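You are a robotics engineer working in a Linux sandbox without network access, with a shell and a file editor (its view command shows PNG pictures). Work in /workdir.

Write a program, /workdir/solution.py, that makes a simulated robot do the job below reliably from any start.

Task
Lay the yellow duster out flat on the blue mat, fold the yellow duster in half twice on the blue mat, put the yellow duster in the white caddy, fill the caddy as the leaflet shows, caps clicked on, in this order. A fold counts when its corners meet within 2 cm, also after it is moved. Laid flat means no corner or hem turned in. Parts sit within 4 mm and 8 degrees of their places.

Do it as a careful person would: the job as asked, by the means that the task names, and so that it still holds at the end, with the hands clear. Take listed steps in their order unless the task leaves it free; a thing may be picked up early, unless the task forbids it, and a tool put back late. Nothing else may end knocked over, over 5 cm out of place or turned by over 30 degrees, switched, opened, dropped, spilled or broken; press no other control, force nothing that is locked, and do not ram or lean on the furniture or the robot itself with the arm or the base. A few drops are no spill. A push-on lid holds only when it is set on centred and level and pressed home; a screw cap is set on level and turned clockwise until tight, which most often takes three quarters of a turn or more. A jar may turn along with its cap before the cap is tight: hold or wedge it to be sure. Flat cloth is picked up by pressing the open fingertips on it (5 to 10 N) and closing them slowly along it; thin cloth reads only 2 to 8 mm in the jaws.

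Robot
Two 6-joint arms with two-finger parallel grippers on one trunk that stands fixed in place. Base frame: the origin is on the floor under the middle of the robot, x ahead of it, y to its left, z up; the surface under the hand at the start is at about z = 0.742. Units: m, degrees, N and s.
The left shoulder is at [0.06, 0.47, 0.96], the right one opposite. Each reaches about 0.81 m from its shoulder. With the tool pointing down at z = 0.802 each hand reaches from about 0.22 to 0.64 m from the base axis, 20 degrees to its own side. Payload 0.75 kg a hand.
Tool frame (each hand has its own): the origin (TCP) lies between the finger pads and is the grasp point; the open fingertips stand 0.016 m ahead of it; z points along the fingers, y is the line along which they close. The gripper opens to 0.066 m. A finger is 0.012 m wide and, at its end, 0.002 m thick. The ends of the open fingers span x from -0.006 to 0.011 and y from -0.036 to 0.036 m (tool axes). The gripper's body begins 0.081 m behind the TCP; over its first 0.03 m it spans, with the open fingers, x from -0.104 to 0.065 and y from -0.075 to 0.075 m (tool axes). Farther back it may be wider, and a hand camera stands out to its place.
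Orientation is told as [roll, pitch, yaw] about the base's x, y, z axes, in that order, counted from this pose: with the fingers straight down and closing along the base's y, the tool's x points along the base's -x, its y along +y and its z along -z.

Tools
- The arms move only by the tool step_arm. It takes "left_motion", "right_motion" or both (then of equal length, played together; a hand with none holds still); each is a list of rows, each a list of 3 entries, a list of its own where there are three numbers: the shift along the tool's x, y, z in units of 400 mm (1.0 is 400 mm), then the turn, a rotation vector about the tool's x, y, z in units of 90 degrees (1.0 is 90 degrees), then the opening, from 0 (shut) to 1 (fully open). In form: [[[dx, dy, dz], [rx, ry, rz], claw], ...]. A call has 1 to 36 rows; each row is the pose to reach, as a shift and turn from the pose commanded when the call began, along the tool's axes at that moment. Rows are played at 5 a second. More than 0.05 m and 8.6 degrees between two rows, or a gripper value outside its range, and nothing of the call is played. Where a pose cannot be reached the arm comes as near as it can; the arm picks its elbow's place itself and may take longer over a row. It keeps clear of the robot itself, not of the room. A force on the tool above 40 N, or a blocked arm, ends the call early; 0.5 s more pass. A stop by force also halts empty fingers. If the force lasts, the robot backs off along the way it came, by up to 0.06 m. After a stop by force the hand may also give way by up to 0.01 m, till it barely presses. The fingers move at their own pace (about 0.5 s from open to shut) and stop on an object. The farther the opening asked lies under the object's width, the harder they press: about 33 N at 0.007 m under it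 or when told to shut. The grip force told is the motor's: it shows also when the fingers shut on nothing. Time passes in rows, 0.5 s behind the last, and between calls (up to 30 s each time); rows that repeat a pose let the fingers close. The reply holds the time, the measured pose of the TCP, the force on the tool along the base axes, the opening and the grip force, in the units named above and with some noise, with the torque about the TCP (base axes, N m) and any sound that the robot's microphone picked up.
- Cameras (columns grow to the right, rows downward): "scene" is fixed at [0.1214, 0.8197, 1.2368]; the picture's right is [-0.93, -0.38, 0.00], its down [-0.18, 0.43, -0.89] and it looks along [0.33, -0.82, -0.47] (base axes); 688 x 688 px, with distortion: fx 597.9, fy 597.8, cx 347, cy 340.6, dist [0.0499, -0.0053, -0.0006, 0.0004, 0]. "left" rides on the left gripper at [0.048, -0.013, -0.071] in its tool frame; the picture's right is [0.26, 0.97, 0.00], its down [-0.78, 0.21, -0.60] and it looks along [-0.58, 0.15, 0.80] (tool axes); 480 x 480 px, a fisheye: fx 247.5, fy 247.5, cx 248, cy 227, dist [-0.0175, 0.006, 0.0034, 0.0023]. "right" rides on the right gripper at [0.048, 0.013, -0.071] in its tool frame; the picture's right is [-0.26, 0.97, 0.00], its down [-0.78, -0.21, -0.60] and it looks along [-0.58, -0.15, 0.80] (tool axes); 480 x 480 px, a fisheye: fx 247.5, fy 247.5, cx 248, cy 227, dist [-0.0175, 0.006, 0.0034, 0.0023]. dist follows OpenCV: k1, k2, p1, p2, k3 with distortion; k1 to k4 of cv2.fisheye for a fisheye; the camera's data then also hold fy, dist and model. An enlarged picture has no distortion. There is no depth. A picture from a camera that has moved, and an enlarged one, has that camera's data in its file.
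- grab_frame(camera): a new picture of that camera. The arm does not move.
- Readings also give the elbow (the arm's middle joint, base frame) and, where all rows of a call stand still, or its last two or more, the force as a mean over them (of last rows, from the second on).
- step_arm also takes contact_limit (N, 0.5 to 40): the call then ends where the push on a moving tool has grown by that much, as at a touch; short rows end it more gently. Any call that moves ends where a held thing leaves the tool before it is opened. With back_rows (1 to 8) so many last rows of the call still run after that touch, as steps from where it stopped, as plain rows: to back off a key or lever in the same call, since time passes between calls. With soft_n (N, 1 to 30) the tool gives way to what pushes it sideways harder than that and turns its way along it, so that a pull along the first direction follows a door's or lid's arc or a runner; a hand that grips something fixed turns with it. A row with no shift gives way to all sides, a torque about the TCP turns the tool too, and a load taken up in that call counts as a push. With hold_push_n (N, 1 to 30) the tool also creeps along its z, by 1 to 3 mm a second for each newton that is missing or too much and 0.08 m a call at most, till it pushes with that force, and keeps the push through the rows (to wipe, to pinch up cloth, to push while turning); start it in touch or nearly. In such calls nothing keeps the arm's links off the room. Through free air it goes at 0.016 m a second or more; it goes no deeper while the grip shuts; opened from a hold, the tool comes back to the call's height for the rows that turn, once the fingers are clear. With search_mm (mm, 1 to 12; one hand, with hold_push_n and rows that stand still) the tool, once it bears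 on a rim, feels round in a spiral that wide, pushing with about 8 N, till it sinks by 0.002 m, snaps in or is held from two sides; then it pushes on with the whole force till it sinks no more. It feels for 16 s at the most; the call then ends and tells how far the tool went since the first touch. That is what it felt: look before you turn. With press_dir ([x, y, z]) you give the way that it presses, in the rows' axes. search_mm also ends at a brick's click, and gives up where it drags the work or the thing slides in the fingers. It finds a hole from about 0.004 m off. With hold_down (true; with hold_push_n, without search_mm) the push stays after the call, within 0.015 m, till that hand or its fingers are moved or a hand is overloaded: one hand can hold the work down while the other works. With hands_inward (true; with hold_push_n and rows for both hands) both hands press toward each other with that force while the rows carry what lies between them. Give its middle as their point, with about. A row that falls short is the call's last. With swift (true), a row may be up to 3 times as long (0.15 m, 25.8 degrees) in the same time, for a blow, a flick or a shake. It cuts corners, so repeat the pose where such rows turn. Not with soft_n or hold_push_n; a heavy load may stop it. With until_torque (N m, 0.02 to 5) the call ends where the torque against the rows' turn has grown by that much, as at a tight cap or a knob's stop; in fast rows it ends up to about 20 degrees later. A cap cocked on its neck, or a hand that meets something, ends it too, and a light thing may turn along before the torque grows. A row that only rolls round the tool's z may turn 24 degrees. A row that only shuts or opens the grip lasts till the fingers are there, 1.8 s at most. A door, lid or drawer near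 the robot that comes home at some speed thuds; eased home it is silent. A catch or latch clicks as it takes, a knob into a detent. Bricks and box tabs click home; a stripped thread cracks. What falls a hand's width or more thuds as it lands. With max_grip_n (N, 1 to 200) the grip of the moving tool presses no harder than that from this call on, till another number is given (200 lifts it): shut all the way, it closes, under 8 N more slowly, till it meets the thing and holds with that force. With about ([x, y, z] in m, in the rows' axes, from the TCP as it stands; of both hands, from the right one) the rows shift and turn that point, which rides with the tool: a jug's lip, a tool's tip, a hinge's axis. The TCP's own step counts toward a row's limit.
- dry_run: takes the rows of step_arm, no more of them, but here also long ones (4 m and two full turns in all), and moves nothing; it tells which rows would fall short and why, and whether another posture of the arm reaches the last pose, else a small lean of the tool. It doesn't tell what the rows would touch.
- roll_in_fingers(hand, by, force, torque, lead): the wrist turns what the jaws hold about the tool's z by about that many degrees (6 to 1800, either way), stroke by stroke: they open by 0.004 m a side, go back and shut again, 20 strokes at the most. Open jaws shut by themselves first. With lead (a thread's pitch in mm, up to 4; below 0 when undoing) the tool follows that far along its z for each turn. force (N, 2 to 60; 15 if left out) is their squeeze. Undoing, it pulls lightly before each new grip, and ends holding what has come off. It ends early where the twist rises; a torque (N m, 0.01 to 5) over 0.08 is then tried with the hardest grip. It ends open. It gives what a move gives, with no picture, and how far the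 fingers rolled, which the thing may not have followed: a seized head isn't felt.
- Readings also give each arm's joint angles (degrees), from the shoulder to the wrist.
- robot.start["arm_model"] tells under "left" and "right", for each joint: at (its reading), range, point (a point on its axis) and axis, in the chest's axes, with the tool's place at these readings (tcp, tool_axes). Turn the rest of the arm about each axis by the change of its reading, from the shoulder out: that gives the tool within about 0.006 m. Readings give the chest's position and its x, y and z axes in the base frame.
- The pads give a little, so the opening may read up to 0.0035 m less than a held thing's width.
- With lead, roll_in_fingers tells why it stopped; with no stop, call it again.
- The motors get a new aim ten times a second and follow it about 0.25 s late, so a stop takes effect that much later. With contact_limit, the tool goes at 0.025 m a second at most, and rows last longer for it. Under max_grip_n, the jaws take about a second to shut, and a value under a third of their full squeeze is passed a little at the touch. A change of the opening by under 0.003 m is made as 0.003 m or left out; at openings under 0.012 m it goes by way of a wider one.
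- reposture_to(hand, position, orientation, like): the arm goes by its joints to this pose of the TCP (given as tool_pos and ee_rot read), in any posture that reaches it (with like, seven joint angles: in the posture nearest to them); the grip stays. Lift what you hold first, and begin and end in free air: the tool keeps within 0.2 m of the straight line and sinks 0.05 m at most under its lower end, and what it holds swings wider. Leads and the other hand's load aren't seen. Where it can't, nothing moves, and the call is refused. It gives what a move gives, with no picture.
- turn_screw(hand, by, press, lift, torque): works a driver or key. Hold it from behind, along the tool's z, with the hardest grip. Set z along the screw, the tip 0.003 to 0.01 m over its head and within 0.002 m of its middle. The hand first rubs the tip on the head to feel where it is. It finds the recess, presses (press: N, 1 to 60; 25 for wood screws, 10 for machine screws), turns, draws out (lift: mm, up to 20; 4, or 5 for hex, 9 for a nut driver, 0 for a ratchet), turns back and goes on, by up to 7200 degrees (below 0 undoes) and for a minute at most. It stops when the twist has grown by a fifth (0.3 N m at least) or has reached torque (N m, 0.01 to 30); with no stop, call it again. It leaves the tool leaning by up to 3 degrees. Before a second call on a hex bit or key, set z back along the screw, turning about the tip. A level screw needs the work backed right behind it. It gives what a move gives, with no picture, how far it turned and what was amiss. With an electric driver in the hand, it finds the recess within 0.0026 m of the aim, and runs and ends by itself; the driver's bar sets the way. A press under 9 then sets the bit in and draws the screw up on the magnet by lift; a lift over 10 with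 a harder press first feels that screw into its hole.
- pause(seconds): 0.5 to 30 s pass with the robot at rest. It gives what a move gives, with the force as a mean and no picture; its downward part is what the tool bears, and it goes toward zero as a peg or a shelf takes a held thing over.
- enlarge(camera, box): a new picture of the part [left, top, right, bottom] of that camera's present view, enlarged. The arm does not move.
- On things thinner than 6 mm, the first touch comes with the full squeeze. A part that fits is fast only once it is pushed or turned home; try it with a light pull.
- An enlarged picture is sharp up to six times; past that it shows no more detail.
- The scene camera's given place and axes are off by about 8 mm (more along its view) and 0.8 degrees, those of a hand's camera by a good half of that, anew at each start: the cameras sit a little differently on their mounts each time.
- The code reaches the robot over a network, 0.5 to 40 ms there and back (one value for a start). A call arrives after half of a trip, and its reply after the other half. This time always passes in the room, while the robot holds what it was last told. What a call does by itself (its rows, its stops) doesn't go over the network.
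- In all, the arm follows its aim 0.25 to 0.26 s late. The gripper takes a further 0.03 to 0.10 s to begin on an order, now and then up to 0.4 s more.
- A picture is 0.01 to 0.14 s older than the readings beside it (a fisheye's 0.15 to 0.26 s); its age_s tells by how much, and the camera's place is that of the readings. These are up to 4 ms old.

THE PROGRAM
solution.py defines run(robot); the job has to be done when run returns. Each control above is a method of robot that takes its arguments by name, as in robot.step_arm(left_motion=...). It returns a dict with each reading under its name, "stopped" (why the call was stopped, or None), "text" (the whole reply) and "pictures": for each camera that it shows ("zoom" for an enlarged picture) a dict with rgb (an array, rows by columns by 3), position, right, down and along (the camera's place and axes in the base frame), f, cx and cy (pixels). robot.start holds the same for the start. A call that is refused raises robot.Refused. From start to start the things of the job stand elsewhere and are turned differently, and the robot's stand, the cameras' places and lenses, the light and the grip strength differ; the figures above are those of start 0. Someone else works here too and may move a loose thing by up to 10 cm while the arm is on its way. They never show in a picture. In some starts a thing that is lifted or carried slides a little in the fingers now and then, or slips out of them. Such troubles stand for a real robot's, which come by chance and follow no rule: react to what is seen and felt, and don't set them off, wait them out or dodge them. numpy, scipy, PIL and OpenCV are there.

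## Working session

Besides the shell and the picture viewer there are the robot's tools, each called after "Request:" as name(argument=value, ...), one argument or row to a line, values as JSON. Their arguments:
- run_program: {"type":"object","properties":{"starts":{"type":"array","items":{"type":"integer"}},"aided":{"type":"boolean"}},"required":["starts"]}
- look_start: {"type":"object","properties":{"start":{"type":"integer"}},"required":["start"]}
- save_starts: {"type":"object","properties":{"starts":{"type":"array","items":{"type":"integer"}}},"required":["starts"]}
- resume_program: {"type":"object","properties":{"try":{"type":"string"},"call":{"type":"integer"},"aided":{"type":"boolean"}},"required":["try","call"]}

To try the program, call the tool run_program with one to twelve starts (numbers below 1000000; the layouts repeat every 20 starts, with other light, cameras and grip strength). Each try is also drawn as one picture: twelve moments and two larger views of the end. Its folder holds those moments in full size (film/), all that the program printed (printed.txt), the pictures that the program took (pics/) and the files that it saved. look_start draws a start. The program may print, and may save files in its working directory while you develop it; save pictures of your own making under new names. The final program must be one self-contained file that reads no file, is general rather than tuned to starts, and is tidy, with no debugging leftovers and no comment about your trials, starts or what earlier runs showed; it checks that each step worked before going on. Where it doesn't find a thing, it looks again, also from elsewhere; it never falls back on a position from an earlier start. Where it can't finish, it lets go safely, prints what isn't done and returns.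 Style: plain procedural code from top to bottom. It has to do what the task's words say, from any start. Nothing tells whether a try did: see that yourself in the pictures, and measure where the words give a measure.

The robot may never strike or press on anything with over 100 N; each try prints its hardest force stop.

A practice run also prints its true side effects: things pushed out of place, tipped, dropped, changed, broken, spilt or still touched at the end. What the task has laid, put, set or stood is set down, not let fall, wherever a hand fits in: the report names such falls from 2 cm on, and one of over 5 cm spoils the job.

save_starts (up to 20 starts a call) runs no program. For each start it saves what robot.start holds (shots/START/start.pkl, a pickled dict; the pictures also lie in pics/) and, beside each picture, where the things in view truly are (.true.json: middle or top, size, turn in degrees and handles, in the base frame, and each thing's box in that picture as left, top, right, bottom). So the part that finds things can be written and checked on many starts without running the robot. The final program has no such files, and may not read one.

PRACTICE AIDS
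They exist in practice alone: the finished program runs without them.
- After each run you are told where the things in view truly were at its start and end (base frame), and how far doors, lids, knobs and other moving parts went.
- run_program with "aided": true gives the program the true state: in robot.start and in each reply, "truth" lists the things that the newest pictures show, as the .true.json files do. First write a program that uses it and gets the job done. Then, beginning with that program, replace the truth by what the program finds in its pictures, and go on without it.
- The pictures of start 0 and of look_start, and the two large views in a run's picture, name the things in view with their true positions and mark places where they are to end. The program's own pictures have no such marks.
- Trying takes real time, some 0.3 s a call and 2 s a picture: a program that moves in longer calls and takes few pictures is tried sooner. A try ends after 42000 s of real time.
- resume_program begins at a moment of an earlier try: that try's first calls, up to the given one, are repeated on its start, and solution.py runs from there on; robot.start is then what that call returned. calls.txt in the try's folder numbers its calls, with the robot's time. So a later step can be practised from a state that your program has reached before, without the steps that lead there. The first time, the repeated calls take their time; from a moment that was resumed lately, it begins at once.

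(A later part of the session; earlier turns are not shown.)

```bash
cd /workdir && cat src/l_partdo.py
```

```text
# ---------------------------------------------------------------- handling the parts

HOLD = {"bottle": 0.056, "tube": 0.054, "brush": 0.044, "blower": 0.050, "bottle cap": 0.019, "tube cap": 0.0115}      # height of the grip
CAP_ON = {"bottle cap": ("bottle", 0.075), "tube cap": ("tube", 0.072)}      # what a cap goes on, and how high its rim then sits
SQUEEZE = 15


def fine_balls(p, R, opening):
    """Like hand_balls, with the slim ends of the fingers traced closely."""
    tip = np.array([[0.008, 0, 0.016], [0.008, 0.003, 0.016], [-0.004, 0, 0.016], [-0.004, 0.003, 0.016]])
    knee = np.array([[0.012, 0, -0.014], [0.012, 0.023, -0.014], [-0.015, 0, -0.014], [-0.015, 0.012, -0.014]])
    finger = np.linspace(tip, knee, 6).reshape(-1, 3) + [0, opening / 2, 0]
    points = p + np.vstack([finger, finger * [1, -1, 1]]) @ R.T
    balls = hand_balls(p, R, opening)
    return np.vstack([np.c_[points, np.zeros(len(points))], balls[balls[:, 3] > 0.02]])


def clearance(balls, without=()):
    """The least distance from some balls to the parts, the caddy and what is fixed."""
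    local = (balls[:, :2] - S["caddy"][:2]) @ turn_z(S["caddy"][2])[:2, :2]
    beside = np.maximum(np.abs(local - [0.035, 0]) - [0.141, 0.106], 0)
    gaps = [gap(balls, fixed_balls())] + [(off_part(name, place, balls[:, :3]) - balls[:, 3]).min()
                                          for name, place in S["parts"].items() if name not in without]
    return min(gaps + [(norm(np.c_[beside, np.maximum(balls[:, 2] - RIM_Z, 0)]) - balls[:, 3]).min()])


def loose_opening(name, play=0.018):
    return min(JAW, 2 * PARTS[name][0] + play)


def grip_pose(name, place, grip):
    """The open hand round a part. A grip is a heading, a lean from the part's axis, and how far toward the fingertips the axis runs."""
    heading, tilt, ahead = grip
    R = rotvec(unit(np.cross(UP, place[1])) * np.arccos(np.clip(place[1][2], -1, 1))) @ facing(heading, tilt)
    return place[0] + HOLD[name] * place[1] - R @ [0.002, 0, ahead], R, loose_opening(name)


def backed(goal, by, up=0.0):
    return goal[0] - by * goal[1][:, 2] + up * UP, goal[1], goal[2]


def hover_over(name, goal):
    """Drawn back from a grip so far that the fingertips are above the part."""
    return backed(goal, 0.03, max(0.015, PARTS[name][1] - HOLD[name] + 0.024 - 0.03 * -goal[1][2, 2]))


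def grip_cost(hand, name, place, grip, play=0.018):
    """How awkward a grip on a part in some place is, or None if it cannot be had."""
    goal = grip_pose(name, place, grip)[:2] + (loose_opening(name, play),)
    way = [goal, backed(goal, 0.012, 0.015), hover_over(name, goal), raised(goal, 0.04)]
    if not all(reachable(hand, *point[:2], 0.002) for point in way):
        return None
    body = hand_balls(*goal)
    clear = min(clearance(fine_balls(*point), [name, CAP_ON.get(name, [None])[0] if place[0][2] > RIM_Z else None]) for point in way)
    if clear < 0.003 or (body[:, 2] - body[:, 3])[body[:, 3] > 0.022].min() < TABLE_Z + 0.003:
        return None
    strain = not reachable(hand, *goal[:2], 0.015)
    return 2 * max(0, 1 - clear / 0.016) ** 2 + 0.5 * strain + (wrap(grip[0] - bearing(hand, place[0])) / 80) ** 2


def best_heading(hand, name, place, tilt, ahead, play=0.018, swings=(0, -15, 15, -30, 30, -45, 45, -60, 60, -80, 80)):
    """The cheapest grip with a given lean, as (cost, grip), or None."""
    best = None
    for swing in swings:
        if best is not None and best[0] <= (swing / 80) ** 2:
            break
        grip = (bearing(hand, place[0]) + swing, tilt, ahead)
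        cost = grip_cost(hand, name, place, grip, play)
        if cost is not None and (best is None or cost < best[0]):
            best = cost, grip
    return best


def plan_move(hand, name, targets, play=0.018):
    """How a hand can take a part to one of some places: (cost, grip to take it, place, grip there), or None."""
    best = None
    kinds = [(((tilt - 25) / 30) ** 2 + 100 * (ahead - 0.002), tilt, ahead)
             for tilt in np.arange(5, 66, 5) for ahead in ((0.009,) if name in CAP_ON else (0.002, 0.011))]
    for cost, tilt, ahead in sorted(kinds):
        taking = None if best is not None and best[0] < cost else best_heading(hand, name, S["parts"][name], tilt, ahead)
        for target in targets if taking else []:
            putting = best_heading(hand, name, target, tilt, ahead, play, *([(0, -25, 25)] if len(targets) > 1 else []))
            if putting:
                if best is None or cost + taking[0] + putting[0] < best[0]:
                    best = cost + taking[0] + putting[0], taking[1], target, putting[1]
                break
    return best


def part_box(name, place, margin=0.012):
    """Points round a part, with a margin."""
    ends = [place[0], place[0] + PARTS[name][1] * place[1]]
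    return np.array([end + (PARTS[name][0] + margin) * step for end in ends for step in np.vstack([np.eye(3), -np.eye(3)])])


def refit(name, views, place, spread, axes=np.eye(3)):
    """Fit a part in two rounds. Returns its place, or None if it is not about there."""
    for gate, scale in ((0.012, 1.0), (0.004, 0.5)):
        place, share = fit_part(name, views, place, scale * np.array(spread), gate, axes)
    dbg('refit', name, len(views), round(share, 2), off_truth(name, place))  #DBG
    return place if share > 0.8 else None


def check_part(hand, name):
    """Measure a standing part anew from close by. Tells whether it is still about there."""
    place = refit(name, [look(hand, part_box(name, S["parts"][name], 0.02))], S["parts"][name], (0.006, 0.006, 0.0003, 0, 0, 0))
    S["parts"][name] = place or S["parts"][name]
    return place is not None


def holds_part(hand, name):
    thinnest = 0.012 if name == "brush" else 1.5 * PARTS[name][0]
    return thinnest < width(hand) < 2 * PARTS[name][0] + 0.004


def take_part(hand, name, grip):
    """Look at a part from close by, and grip it. Returns its place in the tool's frame, or None."""
    travel({hand: hover_over(name, grip_pose(name, S["parts"][name], grip)), OTHER[hand]: rest_pose(OTHER[hand])}, hold=1)
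    if not check_part(hand, name):
        return None
    place = S["parts"][name]
    goal = grip_pose(name, place, grip)
    stopped = move({hand: [hover_over(name, goal), backed(goal, 0.012, 0.015), raised(goal, 0.003 if name in CAP_ON else 0)]}, step=0.02)
    if not stopped:
        settle([hand], 0.001, 2, 0 if name in CAP_ON else 0.002)
        if name in CAP_ON:
            move({hand: goal})
        set_jaws({hand: 0.0}, hold=1, max_grip_n=SQUEEZE)
    dbg('gripped', name, np.round(grip, 3), width(hand), S['reply'][hand + '_grip_force'], (miss(hand) * 1000).round(1))  #DBG
    if stopped or not holds_part(hand, name):
        release(hand, name)
        return None
    del S["parts"][name]
    p, R = pose(hand)
    return R.T @ (place[0] - p) * [1, 0, 1], unit(R.T @ place[1] * [1, 0, 1])


def release(hand, name, play=0.018):
    """Open the fingers slowly, and draw them back from a part."""
    S["aim"][hand] = (*S["aim"][hand][:2], width(hand))
    set_jaws({hand: max(width(hand) + 0.004, loose_opening(name, play))}, rows=2)
    move({hand: [backed(S["aim"][hand], 0.012, 0.015), hover_over(name, S["aim"][hand])]}, step=0.02, hold=1)


def held_place(held, tool):
    return tool[0] + tool[1] @ held[0], tool[1] @ held[1]


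def pose_for(held, place, R):
    """The pose, with axes near R, in which a held part has some place."""
    axis = R @ held[1]
    R = rotvec(unit(np.cross(axis, place[1])) * np.arccos(np.clip(axis @ place[1], -1, 1))) @ R
    return place[0] - R @ held[0], R, 0.0


def low_way(hand, name, held, goal):
    """Waypoints that take a held part to a pose, as low as clears everything, so that it comes to no harm if it slips."""
    start, ways = S["aim"][hand], []
    turns = [end[0][:2] + radius * direction(a) for end in (start, goal) for radius in (0.07, 0.13) for a in range(0, 360, 45)]
    for height in (0.014, 0.045, 0.07, 0.1, 0.135):
        first, last = [raised(end, max(0.0, TABLE_Z + height - held_place(held, end)[0][2])) for end in (start, goal)]
        for xy in [(first[0][:2] + last[0][:2]) / 2] + turns:
            legs = norm(xy - first[0][:2]), norm(xy - last[0][:2])
            turn = blend(first, last, legs[0] / (sum(legs) + 1e-6))
            turn = at_height(xy, turn[0][2] + TABLE_Z + height - held_place(held, turn)[0][2]), *turn[1:]
            climb = max(0.0, last[0][2] - turn[0][2])
            ways.append((height + 0.2 * sum(legs) + 2 * climb * legs[1], [first, turn, raised(turn, climb), last]))

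    def room(tool):
        skin = rings_of(name, held_place(held, tool), 8).reshape(-1, 3)
        return clearance(np.vstack([np.c_[skin, np.zeros(len(skin))], fine_balls(*tool[:2], width(hand))]))

    least = min(room(start), room(goal)) - 0.001
    for _, way in sorted(ways, key=lambda way: way[0]):
        passed = [blend(a, b, t) for a, b in zip(way, way[1:]) for t in np.linspace(1, 0, int(norm(a[0] - b[0]) / 0.015) + 2)]
        if all(reachable(hand, *tool[:2]) and room(tool) > min(0.012, least + 0.15 * min(norm(tool[0] - start[0]), norm(tool[0] - goal[0])))
               for tool in passed):
            dbg('carry', [(held_place(held, w)[0] - [0, 0, TABLE_Z]).round(3).tolist() for w in way])  #DBG
            return way + [goal]
    dbg('carry high')  #DBG
    return [first] + glide(hand, first, last) + [goal]


def carry_part(hand, name, held, goal):
    """Take a held part to a pose. Tells whether it is still held; if not, notes where it was lost."""
    for attempt in range(3):
        stopped = move({hand: low_way(hand, name, held, goal)}, step=0.025, hold=1)
        if not stopped or not holds_part(hand, name):
            break
    S["last seen"][name] = held_place(held, pose(hand))[0][:2]
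    return not stopped and holds_part(hand, name)


def measure_held(hand, name, held, views):
    """How a part sits in the fingers now, or None if it is not there."""
    p, R = views[0]["tool"]
    place = refit(name, views, held_place(held, (p, R)), (0.005, 0.001 * len(views), 0.005, 1.5, 10, 1.5), R)
    if place is None or not holds_part(hand, name):
        return None
    dbg('held', name, ((R.T @ (place[0] - p) - held[0]) * 1000).round(1).tolist(), np.degrees(R.T @ place[1] - held[1]).round(1).tolist(), width(hand))  #DBG
    return R.T @ (place[0] - p), R.T @ place[1]


def free_spots(name):
    """Places on the mat, away from the other parts, the best for handing over first."""
    others = [place[0][:2] for other, place in S["parts"].items() if other != name] + [np.zeros(2)]
    spots = [S["mat"][:2] + [x, y] for x in np.arange(-0.17, 0.16, 0.035) for y in np.arange(-0.17, 0.18, 0.035)]
    reach = max(0.56, min(norm(caddy_point([WELL_ROW, 0.08]) - S["shoulder"]["right"][:2]), 0.66))
    spots = [xy for xy in spots if norm(others - xy).min() > 0.09 and abs(norm(xy - S["shoulder"]["right"][:2]) - reach) < 0.05]
    return [(at_height(xy, MAT_Z), UP) for xy in sorted(spots, key=lambda xy: norm(xy - S["parts"][name][0][:2]))]


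def lower(hand, goal, step=0.004):
    """Go down to a pose, and once more by what friction has held the hand back."""
    stopped = move({hand: goal}, step=step)
    if not stopped and miss(hand)[2] < -0.003:
        settle([hand], tries=1)


def stand(hand, name, held, target, R):
    """Carry a held part to a free place, stand it there and let go. Tells whether it stands there."""
    if carry_part(hand, name, held, raised(pose_for(held, target, R), 0.012)):
        held = measure_held(hand, name, held, [look(hand, part_box(name, held_place(held, pose(hand))))]) or held
        goal = pose_for(held, target, R)
        move({hand: raised(goal, 0.012)}, step=0.01)
        lower(hand, raised(goal, -0.002))
        dbg('stood', (miss(hand) * 1000).round(1))  #DBG
        S["parts"][name] = target
    release(hand, name)
    return name in S["parts"] and check_part(hand, name)


def set_down(hand, name, plan):
    """Take a part and stand it somewhere else. Tells whether it stands there."""
    _, taking, target, putting = plan
    held = take_part(hand, name, taking)
    return held is not None and stand(hand, name, held, target, grip_pose(name, target, putting)[1])


def place_in_caddy(name):
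    if name in CAP_ON:
        foot, axis = S["parts"][CAP_ON[name][0]]
        return foot + CAP_ON[name][1] * axis, axis
    return well_floor(name), UP


def side_pose(target):
    """A pose from which the left hand sees a point beside the right one, across that one's own view."""
    heading = bearing("left", target)
    for distance in np.arange(0.17, 0.6, 0.02):
        R = facing(heading, 45)
        p = target - distance * at_height(direction(heading), -0.4)
        if reachable("left", p, R, 0.01) and arms_gap((p, R, JAW), S["aim"]["right"]) > 0.05 and clearance(hand_balls(p, R, JAW)) > 0.02:
            return p, R, JAW
    return rest_pose("left")


def well_in_view(name, view):
    """The place of a well's floor as this picture shows it, or None."""
    caddy, score = fit_caddy([view], S["caddy"], WELLS, False, [(0.001, 10), (0.0005, 2)])
    near = [other for other in WELLS if abs(WELLS[other][0] - WELLS[name][0]) < 0.06]
    caddy, _ = fit_caddy([view], caddy, near + [name], False, [(0.0003, 2)])
    foot = at_height(caddy[:2] + turn_z(caddy[2])[:2, :2] @ [WELL_ROW, WELLS[name][0]], caddy[3] - RIM_Z + FLOOR_Z)
    dbg('well', name, view['camera'], round(score, 1), round(_, 1), ((foot - well_floor(name)) * 1000).round(1).tolist())  #DBG
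    return (foot, UP) if score > 2.5 else None


def sight(name, held):
    """Look at the part in the right hand, and at what it goes into or onto, with both hands' cameras.

    Returns how it is held and the place it has to go to; each is None if it is not seen."""
    place = held_place(held, pose("right"))
    below = CAP_ON[name][0] if name in CAP_ON else None
    box = np.vstack([part_box(name, place), part_box(below, S["parts"][below]) if below else box_round(well_floor(name), 0.045, RIM_Z)])
    views = [look(hand, box) for hand in ("right", "left")]
    if below:
        S["parts"][name] = place
        found = [refit(below, [view], S["parts"][below], (0.004, 0.004, 0.002, 1, 1, 0)) for view in views]
        del S["parts"][name]
    else:
        found = [well_in_view(name, view) for view in views]
    if found[0] is not None and found[1] is not None:
        mark = CAP_ON[name][1] if below else 0
        views[1]["p"] = views[1]["p"] + found[0][0] - found[1][0] + mark * (found[0][1] - found[1][1])
    else:
        views.pop()
    if below and found[0] is not None:
        found[0] = found[0][0] + CAP_ON[name][1] * found[0][1], UP
    return measure_held("right", name, held, views), found[0]


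def line_up(name, held, R, height):
    """Bring the held part to so high over its place. Returns how it is held, and the pose at its place or None."""
    for attempt in range(4):
        now, target = sight(name, held)
        if now is None or target is None:
            return now or held, None
        held, goal = now, pose_for(now, target, R)
        off = held_place(held, pose("right"))[0] - target[0] - height * UP
        dbg('line', (off * 1000).round(1).tolist(), 'truly', true_off(name))  #DBG
        if attempt == 3 or (norm(off[:2]) < 0.0012 and abs(off[2]) < 0.003):
            break
        if abs(off[2]) > 0.003:
            move({"right": [raised(goal, height + max(0, off[2])), raised(goal, height)]}, step=0.005)
        S["aim"]["right"] = raised(goal, height)
        settle(["right"], 0.0008, 3, 0.002)
    return held, goal


def bring(name, plan, height, finish):
    """Take a part to so high over its place in the caddy, and finish there. If that fails, stand it back on the mat."""
    _, taking, target, putting = plan
    home = S["parts"][name]
    held = take_part("right", name, taking)
    if held is None:
        return False
    R = grip_pose(name, target, putting)[1]
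    for attempt in range(3):
        if not carry_part("right", name, held, raised(pose_for(held, place_in_caddy(name), R), height + 0.011)):
            break
        travel({"left": side_pose(target[0] + height * UP)}, hold=1)
        held, goal = line_up(name, held, R, height)
        if goal is None:
            find_caddy()
        elif finish(name, held, goal):
            return True
        elif name in S["parts"]:
            return False
    dbg('BACK')  #DBG
    travel({"left": rest_pose("left")})
    if holds_part("right", name):
        stand("right", name, held, home, grip_pose(name, home, taking)[1])
    else:
        release("right", name)
    return False


def find_caddy():
    """Look for the caddy from where the hands are. What stands in it goes along."""
    before = S["caddy"]
    locate_caddy([look(hand) for hand in HANDS] + [look("scene", box_round(before, 0.3))])
    turn = turn_z(S["caddy"][2] - before[2])
    for name in S["stowed"]:
        foot, axis = S["parts"][name]
        S["parts"][name] = at_height(S["caddy"], 0) + turn @ (foot - at_height(before, 0)), axis


def into_well(name, held, goal):
    """Lower a part that is lined up into its well, and let go once it is seen to be in. Tells whether it stands there."""
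    depth = RIM_Z - FLOOR_Z
    lower("right", raised(goal, depth - 0.009))
    dbg('entered', (miss('right') * 1000).round(1), S['reply']['right_force'], true_off(name))  #DBG
    held, target = sight(name, held)
    if not held or not target or held_place(held, pose("right"))[0][2] > target[0][2] + depth - 0.003:
        move({"right": raised(goal, depth + 0.015)}, step=0.01)
        return False
    lower("right", raised(pose_for(held, target, goal[1]), -0.001), 0.006)
    dbg('bottomed', (miss('right') * 1000).round(1), true_off(name))  #DBG
    S["parts"][name] = target
    release("right", name, 0.012)
    return check_part("right", name) and in_well(name, S["parts"][name])


def clicked():
    return "click" in S["reply"]["text"]


def cap_on(name, held, goal):
    """Press on a cap that is lined up. Tells whether it clicked."""
    move({"right": raised(goal, 0.003)}, step=0.004)
    done = False
    for z in (0.0, -0.003, -0.006, -0.009, -0.012, -0.016):
        dbg('pushed', z, (miss('right') * 1000).round(1), S['reply']['right_force'], width('right'), true_off(name), [l for l in S['reply']['text'].split('\n') if ': [' not in l and 'grip' not in l][1:])  #DBG
        done = clicked()
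        if done or move({"right": raised(goal, z)}, step=0.003):
            break
    move({"right": raised(goal, 0.0)})
    S["parts"][name] = place_in_caddy(name)
    release("right", name, 0.012)
    for h in HANDS: look(h, part_box(name, S["parts"][name], 0.02))  #DBG
    dbg('capped', done, true_off(name))  #DBG
    return done


def last_seen(name):
    return S["parts"][name][0][:2] if name in S["parts"] else S["last seen"][name]


def hand_over(name):
    """Let the left hand stand a part where the right one reaches it, or first whatever is in its way."""
    loose = [other for other in S["parts"] if other not in S["stowed"]]
    for other in sorted(loose, key=lambda other: norm(S["parts"][other][0] - S["parts"][name][0])):
        plan = plan_move("left", other, free_spots(other)) if other == name or ground_at(S["parts"][other][0]) < MAT_Z else None
        dbg('plan left', other, plan and (round(plan[0], 2), np.round(plan[1], 3), plan[2][0].round(3)))  #DBG
        if plan:
            if not set_down("left", other, plan):
                search_parts([other], [last_seen(other)])
            return


def fill_caddy():
    """Stand the parts in their wells and put the caps on, in the leaflet's order."""
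    S["stowed"], S["last seen"] = set(), {}
    for name in SHAPES:
        entry = PARTS[CAP_ON[name][0]][1] - CAP_ON[name][1] if name in CAP_ON else RIM_Z - FLOOR_Z
        for attempt in range(4):
            if name not in S["parts"] and not search_parts([name]):
                break
            plan = plan_move("right", name, [place_in_caddy(name)], 0.012)
            dbg('plan right', name, plan and (round(plan[0], 2), np.round(plan[1], 3), np.round(plan[3], 3)))  #DBG
            if plan is None:
                hand_over(name)
            elif bring(name, plan, entry + 0.004, cap_on if name in CAP_ON else into_well):
                S["stowed"].add(name)
                checkpoint(name.replace(' ', ''))  #DBG
                break
            elif name in CAP_ON and name in S["parts"] and S["parts"][name][0][2] > RIM_Z:  #DBG
                S["stowed"].add(name); break  #DBG
            else:
                search_parts([name], [last_seen(name)])
        if name not in S["stowed"]:
            raise GiveUp("the %s is not in its place" % name)
```

```bash
cd /workdir && cat dev/devtools.py dev/e9.py dev/m6.py
```

```text
# ================= development only =================
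import os, pickle, time, json, traceback
np.set_printoptions(precision=4, suppress=True, linewidth=170)
DEV = dict(log=[], t0=time.time(), n=0)
def dbg(*a):
    with open('dbg.txt', 'a') as f:
        print('[%d %.0fs]' % (DEV['n'], S['reply']['t'] if 'reply' in S else 0), *a, file=f)
def start_no():
    return int(os.getcwd().split('start')[-1].split('_')[0])
class Spy:
    def __init__(s, robot): s.r = robot; s.start = robot.start; s.Refused = robot.Refused
    def __getattr__(s, name):
        def call(**kw):
            r = getattr(s.r, name)(**kw)
            DEV['n'] += 1
            if r.get('truth'): DEV['truth'] = {**DEV.get('truth', {}), **{t['name'] + ('2' if t['name'] == 'white caddy' and 'centre' in t else ''): t for t in r['truth']}}
            e = {k: v for k, v in r.items() if k not in ('pictures',)}
            e.update(n=DEV['n'], wall=time.time() - DEV['t0'], call=name, kw=kw, aim=dict(S.get('aim', {})), command=dict(S.get('command', {})))
            DEV['log'].append(e)
            if r.get('stopped'): dbg('STOP', r['stopped'])
            for k in r:
                if 'sound' in k or 'heard' in k: dbg('SOUND', k, r[k])
            return r
        return call
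def truth(name): return DEV['truth'][name]
_look = look
def look(camera, around=None):
    v = _look(camera, around)
    v['n'] = DEV['n']
    DEV['log'][-1]['view'] = {k: x for k, x in v.items() if k != 'rgb'}
    DEV['log'][-1]['view']['_live'] = v if 'mat' not in S else None
    return v
def state(): return {k: v for k, v in S.items() if k not in ('robot', 'tables')}
def checkpoint(name):
    pickle.dump((DEV['n'], state()), open('ck_%s.pkl' % name, 'wb')); dbg('CHECKPOINT', name, DEV['n'])
def restore(robot, path):
    n, st = pickle.load(open(path, 'rb')); S.clear(); S.update(st); S['robot'] = robot; DEV['n'] = n; S.setdefault('adrift', set()); S['tables'] = {}
def dev_run(robot, body):
    spy = Spy(robot)
    DEV['truth'] = {t['name'] + ('2' if t['name'] == 'white caddy' and 'centre' in t else ''): t for t in robot.start.get('truth') or []}
    try: body(spy)
    except Exception:
        dbg(traceback.format_exc()); print(traceback.format_exc().strip().split("\n")[-1])
    finally:
        for e in DEV['log']:
            if 'view' in e:
                live = e['view'].pop('_live')
                if live is not None: e['view'].update(p=live['p'], R=live['R'])
        dbg('wall', round(time.time() - DEV['t0']))
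        pickle.dump((DEV['log'], state()), open('log.pkl', 'wb'))
def to_mine(p):
    t = truth('blue mat')['top']; p = np.array(p, float)
    return (p - [t[0], t[1], 0]) @ turn_z(S['mat'][2]).T + [S['mat'][0], S['mat'][1], 0]
def true_corners(): return to_mine(truth('yellow duster')['own_corners'])
def tcloth(tag=''):
    d = truth('yellow duster'); dbg(tag, 'open', d['lies_open'], 'top', d['top_z'], true_corners().round(3).tolist())
def load_run(name):
    import glob
    d = glob.glob('/workdir/runs/' + name)[0]
    log, st = pickle.load(open(d + '/log.pkl', 'rb')); S.clear(); S.update(st); S.setdefault('adrift', set()); S['tables'] = {}
    files = [f for f in sorted(glob.glob(d + '/pics/*.png'), key=lambda f: int(os.path.basename(f).split('_')[0])) if not os.path.basename(f).startswith('000')]
    es = [e for e in log if 'view' in e]
    files = files[len(files) - len(es):] if len(files) > len(es) else files
    for e, f in zip(es, files): e['view']['file'] = f; e['view']['truth'] = e.get('truth')
    return log, [e['view'] for e in es]
def img(v):
    if 'rgb' not in v: v['rgb'] = cv2.imread(v['file'])[..., ::-1].copy()
    return v
def grid(ims, cols, out='/workdir/v/a.png'):
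    h = max(i.shape[0] for i in ims); w = max(i.shape[1] for i in ims)
    ims = [np.pad(i, ((0, h - i.shape[0]), (0, w - i.shape[1]), (0, 0))) for i in ims]
    while len(ims) % cols: ims.append(ims[0] * 0)
    cv2.imwrite(out, np.vstack([np.hstack(ims[i:i + cols]) for i in range(0, len(ims), cols)])[..., ::-1])
def true_parts():
    for n, t in [('bottle', 'screen mist bottle'), ('tube', 'swab tube'), ('brush', 'lens brush'), ('blower', 'air blower'), ('bottle cap', 'bottle cap'), ('tube cap', 'tube cap')]:
        if t in DEV['truth']: S['parts'][n] = (at_height(to_mine(truth(t)['centre']), 0.74), UP)
    m = truth('blue mat')['top']; S['caddy'] = np.r_[to_mine([m[0] - .047, m[1] - .335, 0])[:2], S['mat'][2]]
def plan_image(cloth, marks=(), half=0.25, n=330, centre=None):
    c = cloth['centre'] if centre is None else centre
    xs = c[0] + np.linspace(half, -half, n); ys = c[1] + np.linspace(half, -half, n)
    P = np.stack([*np.meshgrid(xs, ys, indexing='ij'), np.full((n, n), MAT_Z)], -1)
    ims = [sample(v['rgb'], project(v, P)) for v in cloth['views'][:2]]
    im = np.ascontiguousarray(np.where((ims[0].max(2) < 0.6 * ims[-1].max(2))[..., None], ims[-1], ims[0]))
    px = lambda p: (int(round((c[1] + half - p[1]) / (2 * half) * (n - 1))), int(round((c[0] + half - p[0]) / (2 * half) * (n - 1))))
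    for p in cloth['outline'][::3]: cv2.circle(im, px(p), 0, (255, 0, 0), -1)
    for i, t in enumerate(cloth['tips']): cv2.putText(im, str(i), px(t['at'] - 0.015 * t['inward'] + [-.005, .005]), 0, 0.4, (255, 255, 255), 1)
    for p in cloth.get('true', []): cv2.circle(im, px(p), 4, (255, 0, 255) if p[2] > 0.752 else (0, 0, 0), 1)
    for p in marks: cv2.drawMarker(im, px(p), (0, 255, 0), cv2.MARKER_CROSS, 9, 2)
    return im
def snap(cloth, marks=(), tag=''):
    if 'yellow duster' in DEV.get('truth', {}) and DEV['log'][-1].get('truth') is not None:
        cloth['true'] = true_corners(); cloth['open'] = truth('yellow duster')['lies_open']
    im = plan_image(cloth, marks)
    cv2.putText(im, '%d n%d %s open %s' % (start_no(), DEV['n'], tag, cloth.get('open')), (3, 12), 0, 0.42, (255, 255, 255), 1)
    cv2.imwrite('snap_%04d.png' % DEV['n'], im[..., ::-1])
    pickle.dump({**{k: x for k, x in cloth.items() if k not in ('views', 'cells')}, 'tag': tag, 'marks': marks,
                 'views': [v['n'] for v in cloth['views']]}, open('cloth_%04d.pkl' % DEV['n'], 'wb'))

TN = {'bottle': 'screen mist bottle', 'tube': 'swab tube', 'brush': 'lens brush', 'blower': 'air blower', 'bottle cap': 'bottle cap', 'tube cap': 'tube cap'}
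def off_truth(name, place):
    t = DEV.get('truth', {}).get(TN[name])
    if not t or 'blue mat' not in DEV['truth']: return ''
    return 'err %s tilt %.1f/%s' % (((middle_of(name, place) - to_mine(t['centre'])) * 1000).round(1).tolist(), np.degrees(np.arccos(min(1, place[1][2]))), t.get('tilt'))
def load_truth(log):
    DEV['truth'] = {}
    for l in log:
        for t in l.get('truth') or []: DEV['truth'].setdefault(t['name'] + ('2' if t['name'] == 'white caddy' and 'centre' in t else ''), t)
def true_off(name):
    T = DEV.get('truth', {}); t = T.get(TN[name])
    if not t: return ''
    if name in CAP_ON:
        b = CAP_ON[name][0]; ref = np.array(T[TN[b]]['centre']) + [0, 0, CAP_ON[name][1] - PARTS[b][1] / 2 + PARTS[name][1] / 2]
    else:
        if 'white caddy' not in T: return ''
        ref = np.array(T['white caddy']['top']) + [WELL_ROW, WELLS[name][0], PARTS[name][1] / 2]
    return ((np.array(t['centre']) - ref) * 1000).round(1).tolist(), t.get('tilt')
_fixed = fixed_balls
def fixed_balls():
    c = np.array(DEV['heap']); return np.vstack([_fixed(), [[c[0] + a, c[1] + b, 0.755, 0.045] for a in (-.04, .03) for b in (-.04, .04)]])
def body(robot):
    DEV['heap'] = None
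    begin(robot); views = calibrate(); DEV['heap'] = truth('yellow duster')['centre']
    locate_caddy([v for v in views if v['camera'] == 'right'])
    search_parts(list(SHAPES)); checkpoint('found')
    fill_caddy()
    travel({h: rest_pose(h) for h in HANDS}); look('scene', box_round(caddy_point([WELL_ROW, 0]), 0.1, 0.86))
import sys; sys.path.insert(0,'/workdir/dev')
import sol
from sol import *
import glob
def mockparts(k):
    log,vs=load_run('030_start2406'); f=glob.glob('/workdir/shots/%d/**/*.true.json'%k,recursive=True)
    DEV['truth']={}
    for g in f:
        j=json.load(open(g)); j=j if isinstance(j,list) else j.get('things',j)
        for t in j: DEV['truth'].setdefault(t['name']+('2' if t['name']=='white caddy' and 'centre' in t else ''),t)
    S['mat']=np.r_[truth('blue mat')['top'][:2],0]; S['parts']={}; true_parts(); S['adrift']=set()
    for h in HANDS: S['offset'][h]*=0; S['aim'][h]=rest_pose(h); S['joints'][h]=inverse(h,*rest_pose(h)[:2]); S['command'][h]=rest_pose(h)[:2]
    S['reply']['t']=0; S['ming']=1
    def send(rows,**o):
        n=len(next(iter(rows.values()))); S['reply']['t']+=0.5+0.2*n
        for i in range(n):
            for h,r in rows.items():
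                p,R,op=r[i]; S['command'][h]=(p,R); q=inverse(h,p,R,S['joints'][h])
                if np.abs(q-S['joints'][h]).max()>0.6: print('   JUMP',h,np.degrees(S['joints'][h]).round(),np.degrees(q).round())
                if norm(forward(h,q)[0]-p)>0.002: print('   UNREACH',h,p)
                S['joints'][h]=q; S['reply'][h+'_grip_width']=op if op>0.001 else 2*PARTS[DEV['name']][0]-0.002
            S['ming']=min(S['ming'],arms_gap(*[(*pose(h),width(h)) for h in HANDS]))
    sol.send=send; sol.command_for=lambda h,q: forward(h,q)[:2]; sol.look=lambda h,*a:dict(tool=pose(h),p=np.zeros(3),camera=h)
    def refit(name,views,place,*a): DEV['name']=name; return place
    sol.refit=refit; sol.well_in_view=lambda n,v:(well_floor(n),UP); sol.checkpoint=lambda *a:None; sol.clicked=lambda:True
    sol.true_off=lambda n:''; out=[]
    sol.dbg=lambda *a: out.append('high' if a[0]=='carry high' else '%d'%(1000*a[1][1][2])) if a[0].startswith('carry') else None
    sp=side_pose
    def side(t): g=sp(t); out.append('(%.2f)'%norm(g[0]-t)); return g
    sol.side_pose=side; t=time.time()
    if len(S['parts'])<6: print(k,'missing'); return
    fill_caddy(); print(k,'cpu %.0f sim %.0f gap %.3f'%(time.time()-t,S['reply']['t'],S['ming']),' '.join(out)); sol.side_pose=sp
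for k in sys.argv[1:]: mockparts(int(k))
```

```bash
cd /workdir && cat src/g_clothsee.py src/h_clothdo.py
```

```text
# ---------------------------------------------------------------- seeing the duster

SIDE_LENGTH = 0.307
CELL = 0.0015
PLAN = np.stack([*np.meshgrid(np.arange(0.15, 0.87, CELL), np.arange(-0.6, 0.68, CELL), indexing="ij")], -1)


def cloth_mask(view):
    h, s, v = hsv(view)
    sure = tidy((h > 40) & (h < 62) & (s > 0.5) & (v > 25), 2)
    return tidy((h > 38) & (h < 90) & (s > 0.25) & grow(sure, 8))


def bare_mask(view):
    """Where the mat, the table or the caddy is seen."""
    h, s, v = hsv(view)
    return ((h > 150) & (h < 250) & (s > 0.15) & (v > 50) & ((h > 196) | (s < 0.4))) | ((s < 0.3) & (v > 100))


def footprint(views, heights):
    """The cells of the plan over which, at one of the heights, some camera sees the duster and none sees past it."""
    masks = [(cloth_mask(view), bare_mask(view)) for view in views]
    found = np.zeros(PLAN.shape[:2], bool)
    for z in heights:
        points = np.dstack([PLAN, np.full(PLAN.shape[:2], MAT_Z + z)])
        seen, past = np.zeros_like(found), np.zeros_like(found)
        for view, (cloth, bare) in zip(views, masks):
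            pixels = project(view, points)
            seen |= sample(cloth.astype(np.float32), pixels) > 0.5
            past |= sample((bare & ~cloth).astype(np.float32), pixels) > 0.5
        found |= seen & ~past
    labels, count = ndimage.label(tidy(found, 2))
    sizes = np.bincount(labels.ravel())[1:]
    return ndimage.binary_fill_holes(labels == 1 + sizes.argmax()) if count and sizes.max() * CELL ** 2 > 0.004 else None


def outline_of(cells, spacing=0.002):
    """Evenly spaced points round a footprint, anticlockwise."""
    contour = max(cv2.findContours(cells.astype(np.uint8), cv2.RETR_EXTERNAL, cv2.CHAIN_APPROX_NONE)[0], key=len)[:, 0]
    points = ndimage.gaussian_filter1d(PLAN[contour[:, 1], contour[:, 0]], 1.0, axis=0, mode="wrap")
    if cv2.contourArea(points.astype(np.float32), True) < 0:
        points = points[::-1]
    points = np.vstack([points, points[:1]])
    along = np.r_[0, np.cumsum(norm(np.diff(points, axis=0)))]
    marks = np.arange(0, along[-1], spacing)
    return np.c_[np.interp(marks, along, points[:, 0]), np.interp(marks, along, points[:, 1])]


def cross(a, b):
    return a[..., 0] * b[..., 1] - a[..., 1] * b[..., 0]


def inner_angles(outline, span):
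    ahead, behind = np.roll(outline, -span, 0) - outline, np.roll(outline, span, 0) - outline
    return np.degrees(np.arctan2(cross(ahead, behind), (ahead * behind).sum(1))) % 360


def straight_run(points):
    """How far a string of points goes on straight from its first."""
    for count in range(8, len(points), 2):
        if np.abs(cross(points[:count] - points[0], unit(points[count] - points[0]))).max() > 0.003 + 0.00004 * count:
            break
    return norm(points[count] - points[0])


def outline_tips(outline):
    """The outline's convex vertices: place, inward direction, angle, bluntness and the lengths of their sides."""
    angles = inner_angles(outline, 10)
    found = []
    for i in np.flatnonzero((angles < 140) & (angles == ndimage.minimum_filter1d(angles, 21, mode="wrap"))):
        ahead = np.roll(outline, -i, 0)
        behind = np.roll(ahead[::-1], 1, 0)
        a, b = unit(ahead[13] - ahead[3]), unit(behind[13] - behind[3])
        angle = np.degrees(np.arctan2(cross(a, b), a @ b))
        meeting = ahead[3] + a * cross(behind[3] - ahead[3], b) / (cross(a, b) + 1e-9)
        found.append(dict(at=outline[i], inward=unit(unit(ahead[12] - ahead[0]) + unit(behind[12] - behind[0])), angle=angle,
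                          blunt=min(norm(outline - meeting).min(), 0.03), index=i,
                          sides=(straight_run(ahead[:180]), straight_run(behind[:180]))))
    return found


def survey_pose(hand, centre, height=1.13):
    heading = bearing(hand, centre)
    out = min(0.46, norm(centre[:2] - S["shoulder"][hand][:2]) - 0.13)
    return at_height(S["shoulder"][hand][:2] + out * direction(heading), height), facing(heading, 8), JAW


def box_round(centre, half, top=MAT_Z):
    return np.array([[centre[0] + a * half, centre[1] + b * half, z] for a in (-1, 0, 1) for b in (-1, 0, 1) for z in (MAT_Z, top)])


def quad_of(outline):
    """The four corners of a roughly rectangular outline, anticlockwise, and those of the least rectangle round it."""
    box = cv2.boxPoints(cv2.minAreaRect((outline * 1000).astype(np.float32))).astype(float) / 1000
    box = box if cross(box[1] - box[0], box[2] - box[1]) > 0 else box[::-1]
    outward = unit(box - np.roll(box, 1, 0)) + unit(box - np.roll(box, -1, 0))
    return np.array([sharpened(outline, i) for i in (outline @ outward.T).argmax(0)]), box


def sharpened(outline, index):
    """Where the two sides of a rounded vertex meet."""
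    ahead = np.roll(outline, -index, 0)
    behind = np.roll(ahead[::-1], 1, 0)
    (p, a), (q, b) = [(side[5:12].mean(0), unit(side[14:22].mean(0) - side[5:12].mean(0))) for side in (ahead, behind)]
    shift = p + a * cross(q - p, b) / (cross(a, b) + 1e-9) - outline[index]
    return outline[index] + shift * min(1, 0.008 / norm(shift))


def describe_cloth(views, heights=(0.002, 0.012, 0.024)):
    cells = footprint(views, heights)
    if cells is None:
        return None
    outline = outline_of(cells)
    corners, box = quad_of(outline)
    return dict(views=views, cells=cells, outline=outline, tips=outline_tips(outline), centre=PLAN[cells].mean(0),
                area=cells.sum() * CELL ** 2, corners=corners, box=box)


def survey(centre, half=0.25):
    """Look down on the duster with all three cameras."""
    travel({hand: survey_pose(hand, centre) for hand in HANDS}, hold=1)
    views = [look(camera, box_round(centre, half)) for camera in HANDS]
    look("scene", box_round(centre, half))  #DBG
    return describe_cloth(views)


# ---------------------------------------------------------------- handling the duster

V = dict(grip=None, turn=0, short=0.0)  #DBG


def tips_at(xy, z, R, opening):
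    return tcp_for(at_height(xy, z), R), R, opening


def yaw_of(R):
    """The heading of a tool, apart from its lean."""
    axis = np.cross(R[:, 2], -UP)
    upright = rotvec(unit(axis) * np.arccos(np.clip(-R[2, 2], -1, 1))) @ R
    return angle_of(-upright[:, 0])


def pinch_options(hand, xy, ridge, opening, strict=1.0, wish=None, low=(0, 0)):
    """Poses for a pinch at xy whose ridge runs about along a heading, as (cost, pose), the cheapest first.

    The fingers catch best when they lean. The finger on the side that low points to is set lower by so many degrees."""
    options, room = [], obstacles()
    toward = bearing(hand, xy)
    for off in np.r_[-90:270:15, -7.5, 7.5]:
        heading = toward + wrap(ridge + off - toward)
        roll = np.radians(np.dot(low, direction(heading - 90)))
        least = least_tilt(hand, [at_height(xy, MAT_Z + 0.01), at_height(xy, MAT_Z + 0.06)], heading, margin=0.006)
        for tilt in [] if least is None else sorted({max(least, tilt) for tilt in (0, 12, 18, 24, 27, 30, 36, 42)}):
            lift = 0.0055 * np.sin(np.radians(tilt)) + opening / 2 * abs(roll) - 0.001
            goal = tips_at(xy, MAT_Z + lift, rotvec(roll * at_height(direction(heading), 0)) @ facing(heading, tilt), opening)
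            clear = min(gap(hand_balls(*raised(goal, z)), room) for z in (0, 0.04))
            if clear > 0.004 and reachable(hand, *goal[:2]):
                cost = strict * (wrap(off, 180) / 25) ** 2 + ((tilt - 18) / (40 if tilt > 18 else 14)) ** 2 + max(0, 1 - clear / 0.02)
                options.append((cost + (wrap(heading - (toward if wish is None else wish)) / 90) ** 2, goal))
    return sorted(options, key=lambda option: option[0])


def corner_options(hand, at, inward, inset=0.022, strict=1.0, wish=None, wider=0.0):
    """The fingers straddle the corner and fold it along its bisector, from which it springs flat again."""
    return pinch_options(hand, at + inset * inward, angle_of(inward), 2 * inset - 0.004 + wider, strict, wish)


def pair_poses(options):
    """The cheapest pair of a left and a right option that keeps the arms apart, as (cost, poses), or None."""
    balls = {hand: [arm_balls(hand, *goal) for _, goal in options[hand][:60]] for hand in HANDS}
    pairs = sorted((options["left"][i][0] + options["right"][j][0], i, j)
                   for i in range(len(balls["left"])) for j in range(len(balls["right"])))
    for cost, i, j in pairs:
        if gap(balls["left"][i], balls["right"][j]) > 0.016:
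            return cost, {"left": options["left"][i][1], "right": options["right"][j][1]}
    return None


def pressed(hand, goal, force):
    """The pose to aim at so that the fingertips bear on goal with a force, and do not skid outward."""
    outward = goal[0][:2] - S["shoulder"][hand][:2]
    skid = 0.02 * max(0, norm(outward) - 0.45) * unit(outward)
    return goal[0] - at_height(skid, force * give(hand, *goal[:2])), *goal[1:]


def nip(goals):
    """From just above, press the fingertips down and draw them together."""
    hands = list(goals)
    settle(hands, 0.002, 1)
    f0 = {h: S['reply'][h + '_force'][2] for h in hands}  #DBG
    if not move({h: pressed(h, goal, 6) for h, goal in goals.items()}, step=0.008):
        f1 = {h: S['reply'][h + '_force'][2] for h in hands}; t0 = S['reply']['t']  #DBG
        for _ in range(3):
            set_jaws({h: 0.0 for h in hands}, hold=1, max_grip_n=V['grip'])
            dbg('pinched', round(S['reply']['t'] - t0, 1), *[(h[0], round(f1[h] - f0[h], 1), width(h), S['reply'][h + '_grip_force']) for h in hands])  #DBG
            if all(width(h) < 0.0008 or S["reply"][h + "_grip_force"] > 0.7 * V['grip'] for h in hands):
                break


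def pinch(goals, order=None):
    """Pinch up the duster, with all hands at once or in an order. Tells whether every hand has cloth."""
    travel({h: [raised(goal, 0.05), raised(goal, 0.02), raised(goal, 0.011)] for h, goal in goals.items()})
    for hands in [[h] for h in order] if order else [list(goals)]:
        nip({h: goals[h] for h in hands})
        missed = [h for h in hands if not has_cloth(h)]
        if missed:
            move({h: (goals[h][0] + 0.02 * UP,) for h in missed}, step=0.02)
            set_jaws({h: goals[h][2] for h in missed})
            move({h: raised(goals[h], 0.011) for h in missed}, step=0.02)
            nip({h: goals[h] for h in missed})
    if all(has_cloth(h) for h in goals):
        move({h: (goal[0] + 0.025 * UP,) for h, goal in goals.items()}, step=0.02)
    dbg('lifted', *[(h[0], width(h), S['reply'][h + '_grip_force']) for h in goals])  #DBG
    return all(has_cloth(h) for h in goals)


def has_cloth(hand):
    return 0.0008 < width(hand) < 0.02


def let_go(hands, opening=0.045):
    """Open the fingers and lift them off."""
    set_jaws({h: opening for h in hands})
    move({h: (S["aim"][h][0] - 0.02 * S["aim"][h][1][:, 2] + 0.035 * UP,) for h in hands}, step=0.03)


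def holding(hand, xy, height, yaw, lean=10, swing=0.0):
    """A pose with the shut fingertips at xy, so high over the mat, leaning as nearly so far as the reach allows.

    It leans away from the shoulder, or with swing that much more toward the tool's own heading."""
    toward = bearing(hand, xy) + swing * wrap(yaw - bearing(hand, xy), 180)
    steepest = None
    for tilt in sorted(np.arange(0, 66, 2.5), key=lambda tilt: abs(tilt - lean)):
        goal = tips_at(xy, MAT_Z + height, facing(toward, tilt, np.clip(wrap(yaw - toward), -150, 150)), 0.0)
        body = hand_balls(goal[0], goal[1], 0.045)
        if steepest is None or (body[:, 2] - body[:, 3])[body[:, 3] > 0.02].min() > MAT_Z + 0.006:
            if reachable(hand, goal[0], goal[1], 0.008):
                return goal
            steepest = goal if steepest is None or goal[1][2, 2] > steepest[1][2, 2] else steepest
    if swing > 0:
        return holding(hand, xy, height, yaw, lean, swing - 0.25)
    if norm(xy - S["shoulder"][hand][:2]) < 0.5:
        steepest = tips_at(xy, MAT_Z + height, facing(toward, 0, np.clip(wrap(yaw - toward), -150, 150)), 0.0)
    p = pulled_in(hand, steepest[0], steepest[1], 0)
    if norm(p - steepest[0]) > 0.004: dbg('short', hand, np.round(xy, 3), round(height, 3), norm(p - steepest[0]).round(3))  #DBG
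    return p, steepest[1], 0.0


def carry(ways, step=0.04, **options):
    """Take the fingertips through waypoints (xy, height, yaw), leaning the hands apart as far as needed."""
    for lean, swing in ((10, 0), (20, 0), (30, 0), (30, 1), (35, 1), (40, 1), (40, 0.5), (45, 1)):
        poses = {hand: [holding(hand, *point, lean, swing) for point in way] for hand, way in ways.items()}
        if way_gap(poses) > 0.015:
            break
    if lean > 10: dbg('lean', lean, swing, way_gap(poses).round(3))  #DBG
    return move(poses, step=step, **options)


def grip_of(hand):
    """Where the fingertips are meant to be, and the tool's heading."""
    p, R, _ = S["aim"][hand]
    return (p + R @ TIP)[:2], yaw_of(R)


def line_ways(marks):
    """Waypoints for two hands that hold a line.

    A mark is the line's middle, height, heading (right to left) and length, and how far the hands turn toward each other."""
    (left, left_yaw), (right, right_yaw) = grip_of("left"), grip_of("right")
    first = angle_of(left - right)
    return {hand: [(np.asarray(middle) + SIDE[hand] * span / 2 * direction(heading), height, yaw + wrap(heading - first) - SIDE[hand] * turn)
                   for middle, height, heading, span, turn in marks] for hand, yaw in zip(HANDS, (left_yaw, right_yaw))}


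def hang_up(middle, height, heading, slack=0.0, turn=0):
    """Lift the held line, turn it and take it to a place."""
    left, right = grip_of("left")[0], grip_of("right")[0]
    start, first = (left + right) / 2, angle_of(left - right)
    return carry(line_ways([(start + t * (middle - start), h * height, first + t * wrap(heading - first), norm(left - right) - slack, t * turn)
                            for t, h in ((0, 0.4), (0.15, 0.75), (0.4, 1), (0.7, 1), (1, 1))]))


def held_span():
    return norm(grip_of("left")[0] - grip_of("right")[0])


def work_centre():
    """Where the middle of the flat duster is to lie: on the mat, and in reach of both hands."""
    slack = MAT_HALF - SIDE_LENGTH / 2 - 0.02
    return S["mat"][:2] + np.clip([0.45, 0.0] - S["mat"][:2], -slack, slack)


def drag_out(hand):
    """Let the duster hang from one hand, then draw it down along the mat's diagonal."""
    side, centre = SIDE[hand], work_centre()
    start = np.array([max(centre[0] - 0.17, S["mat"][0] - 0.2), centre[1] - side * 0.16])
    for reach in np.arange(0.16, 0.0, -0.02):
        end = centre + [0.15, side * reach]
        if room_gap(holding(hand, end, 0.02, bearing(hand, end))) > 0.03:
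            break
    here, yaw = grip_of(hand)
    other = {OTHER[hand]: [rest_pose(OTHER[hand])] * 3}
    move({hand: [holding(hand, here, h, yaw + t * wrap(bearing(hand, here) - yaw), 35 * t) for h, t in ((0.15, 0.2), (0.3, 0.6), (0.5, 1))], **other})
    move({hand: holding(hand, start, 0.44, bearing(hand, start), 35)}, hold=2)
    points = [(start + t * (end - start), h) for t, h in ((0.4, 0.24), (0.85, 0.05), (1, 0.022))]
    carry({hand: [(xy, h, bearing(hand, xy)) for xy, h in points]})
    let_go([hand])


def stretch(most):
    """Draw the hands apart till the duster is taut between them. Returns their distance then."""
    def apart(by, **options):
        return move({h: (S["aim"][h][0] + [0, SIDE[h] * by / 2, 0],) for h in HANDS}, **options)

    apart(0.016, step=0.004)
    if most > held_span() and apart(most - held_span(), step=0.005, contact_limit=5):
        dbg('taut', held_span(), *[(width(h), S['reply'][h + '_force']) for h in HANDS])  #DBG
        for hand in HANDS:
            find_track(hand)
        return held_span() - 0.006
    return held_span()


def lay_down(start, end, height, span, turn=0):
    """Draw the hanging duster down from start to end, the held line across the way and clear of what stands about."""
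    left, right = grip_of("left")[0], grip_of("right")[0]
    heading = angle_of(left - right)
    aside = 0.5 * np.sign(S["mat"][1] - end[1] - 0.01) * direction(heading)
    for slack in np.arange(0, max(0.001, span - 0.28), 0.02):
        marks = [(start + t * (end - start) + t * slack * aside, max(0.022, h * height), heading, span - min(1, 1.3 * t) * slack, turn * t ** 4)
                 for t, h in ((0.05, 0.88), (0.45, 0.46), (0.86, 0.11), (1, 0))]
        ways = line_ways(marks)
        if min(room_gap(holding(hand, *point)) for hand in HANDS for point in ways[hand][2:]) > 0.025:
            break
    carry(ways, step=0.035)
    dbg('laid', round(slack, 2), *[(width(h), (miss(h) * 1000).round(1).tolist()) for h in HANDS])  #DBG
    let_go(HANDS)


def spread_away():
    """Lift the duster by two points and lay it down away from the robot."""
    centre = work_centre()
    near = np.array([max(0.27, centre[0] - 0.21), centre[1]])
    hang_up(near, 0.33, 90, 0.02)
    span = stretch(0.39)
    lay_down(near, centre + [0.15 if span < 0.33 else 0.12, 0], 0.33, span)


def spread_toward():
    """Lift the duster by its near corners and lay it down toward the robot."""
    centre = work_centre()
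    far = np.array([min(centre[0] + 0.21, 0.69), centre[1]])
    span = SIDE_LENGTH - V['inset'] * 2 ** 0.5 - V['slack']
    hang_up(far, 0.32, 90, held_span() - span, V['turn'])
    lay_down(far, centre - [span / 2, 0], 0.32, span, -V['turn'])
```

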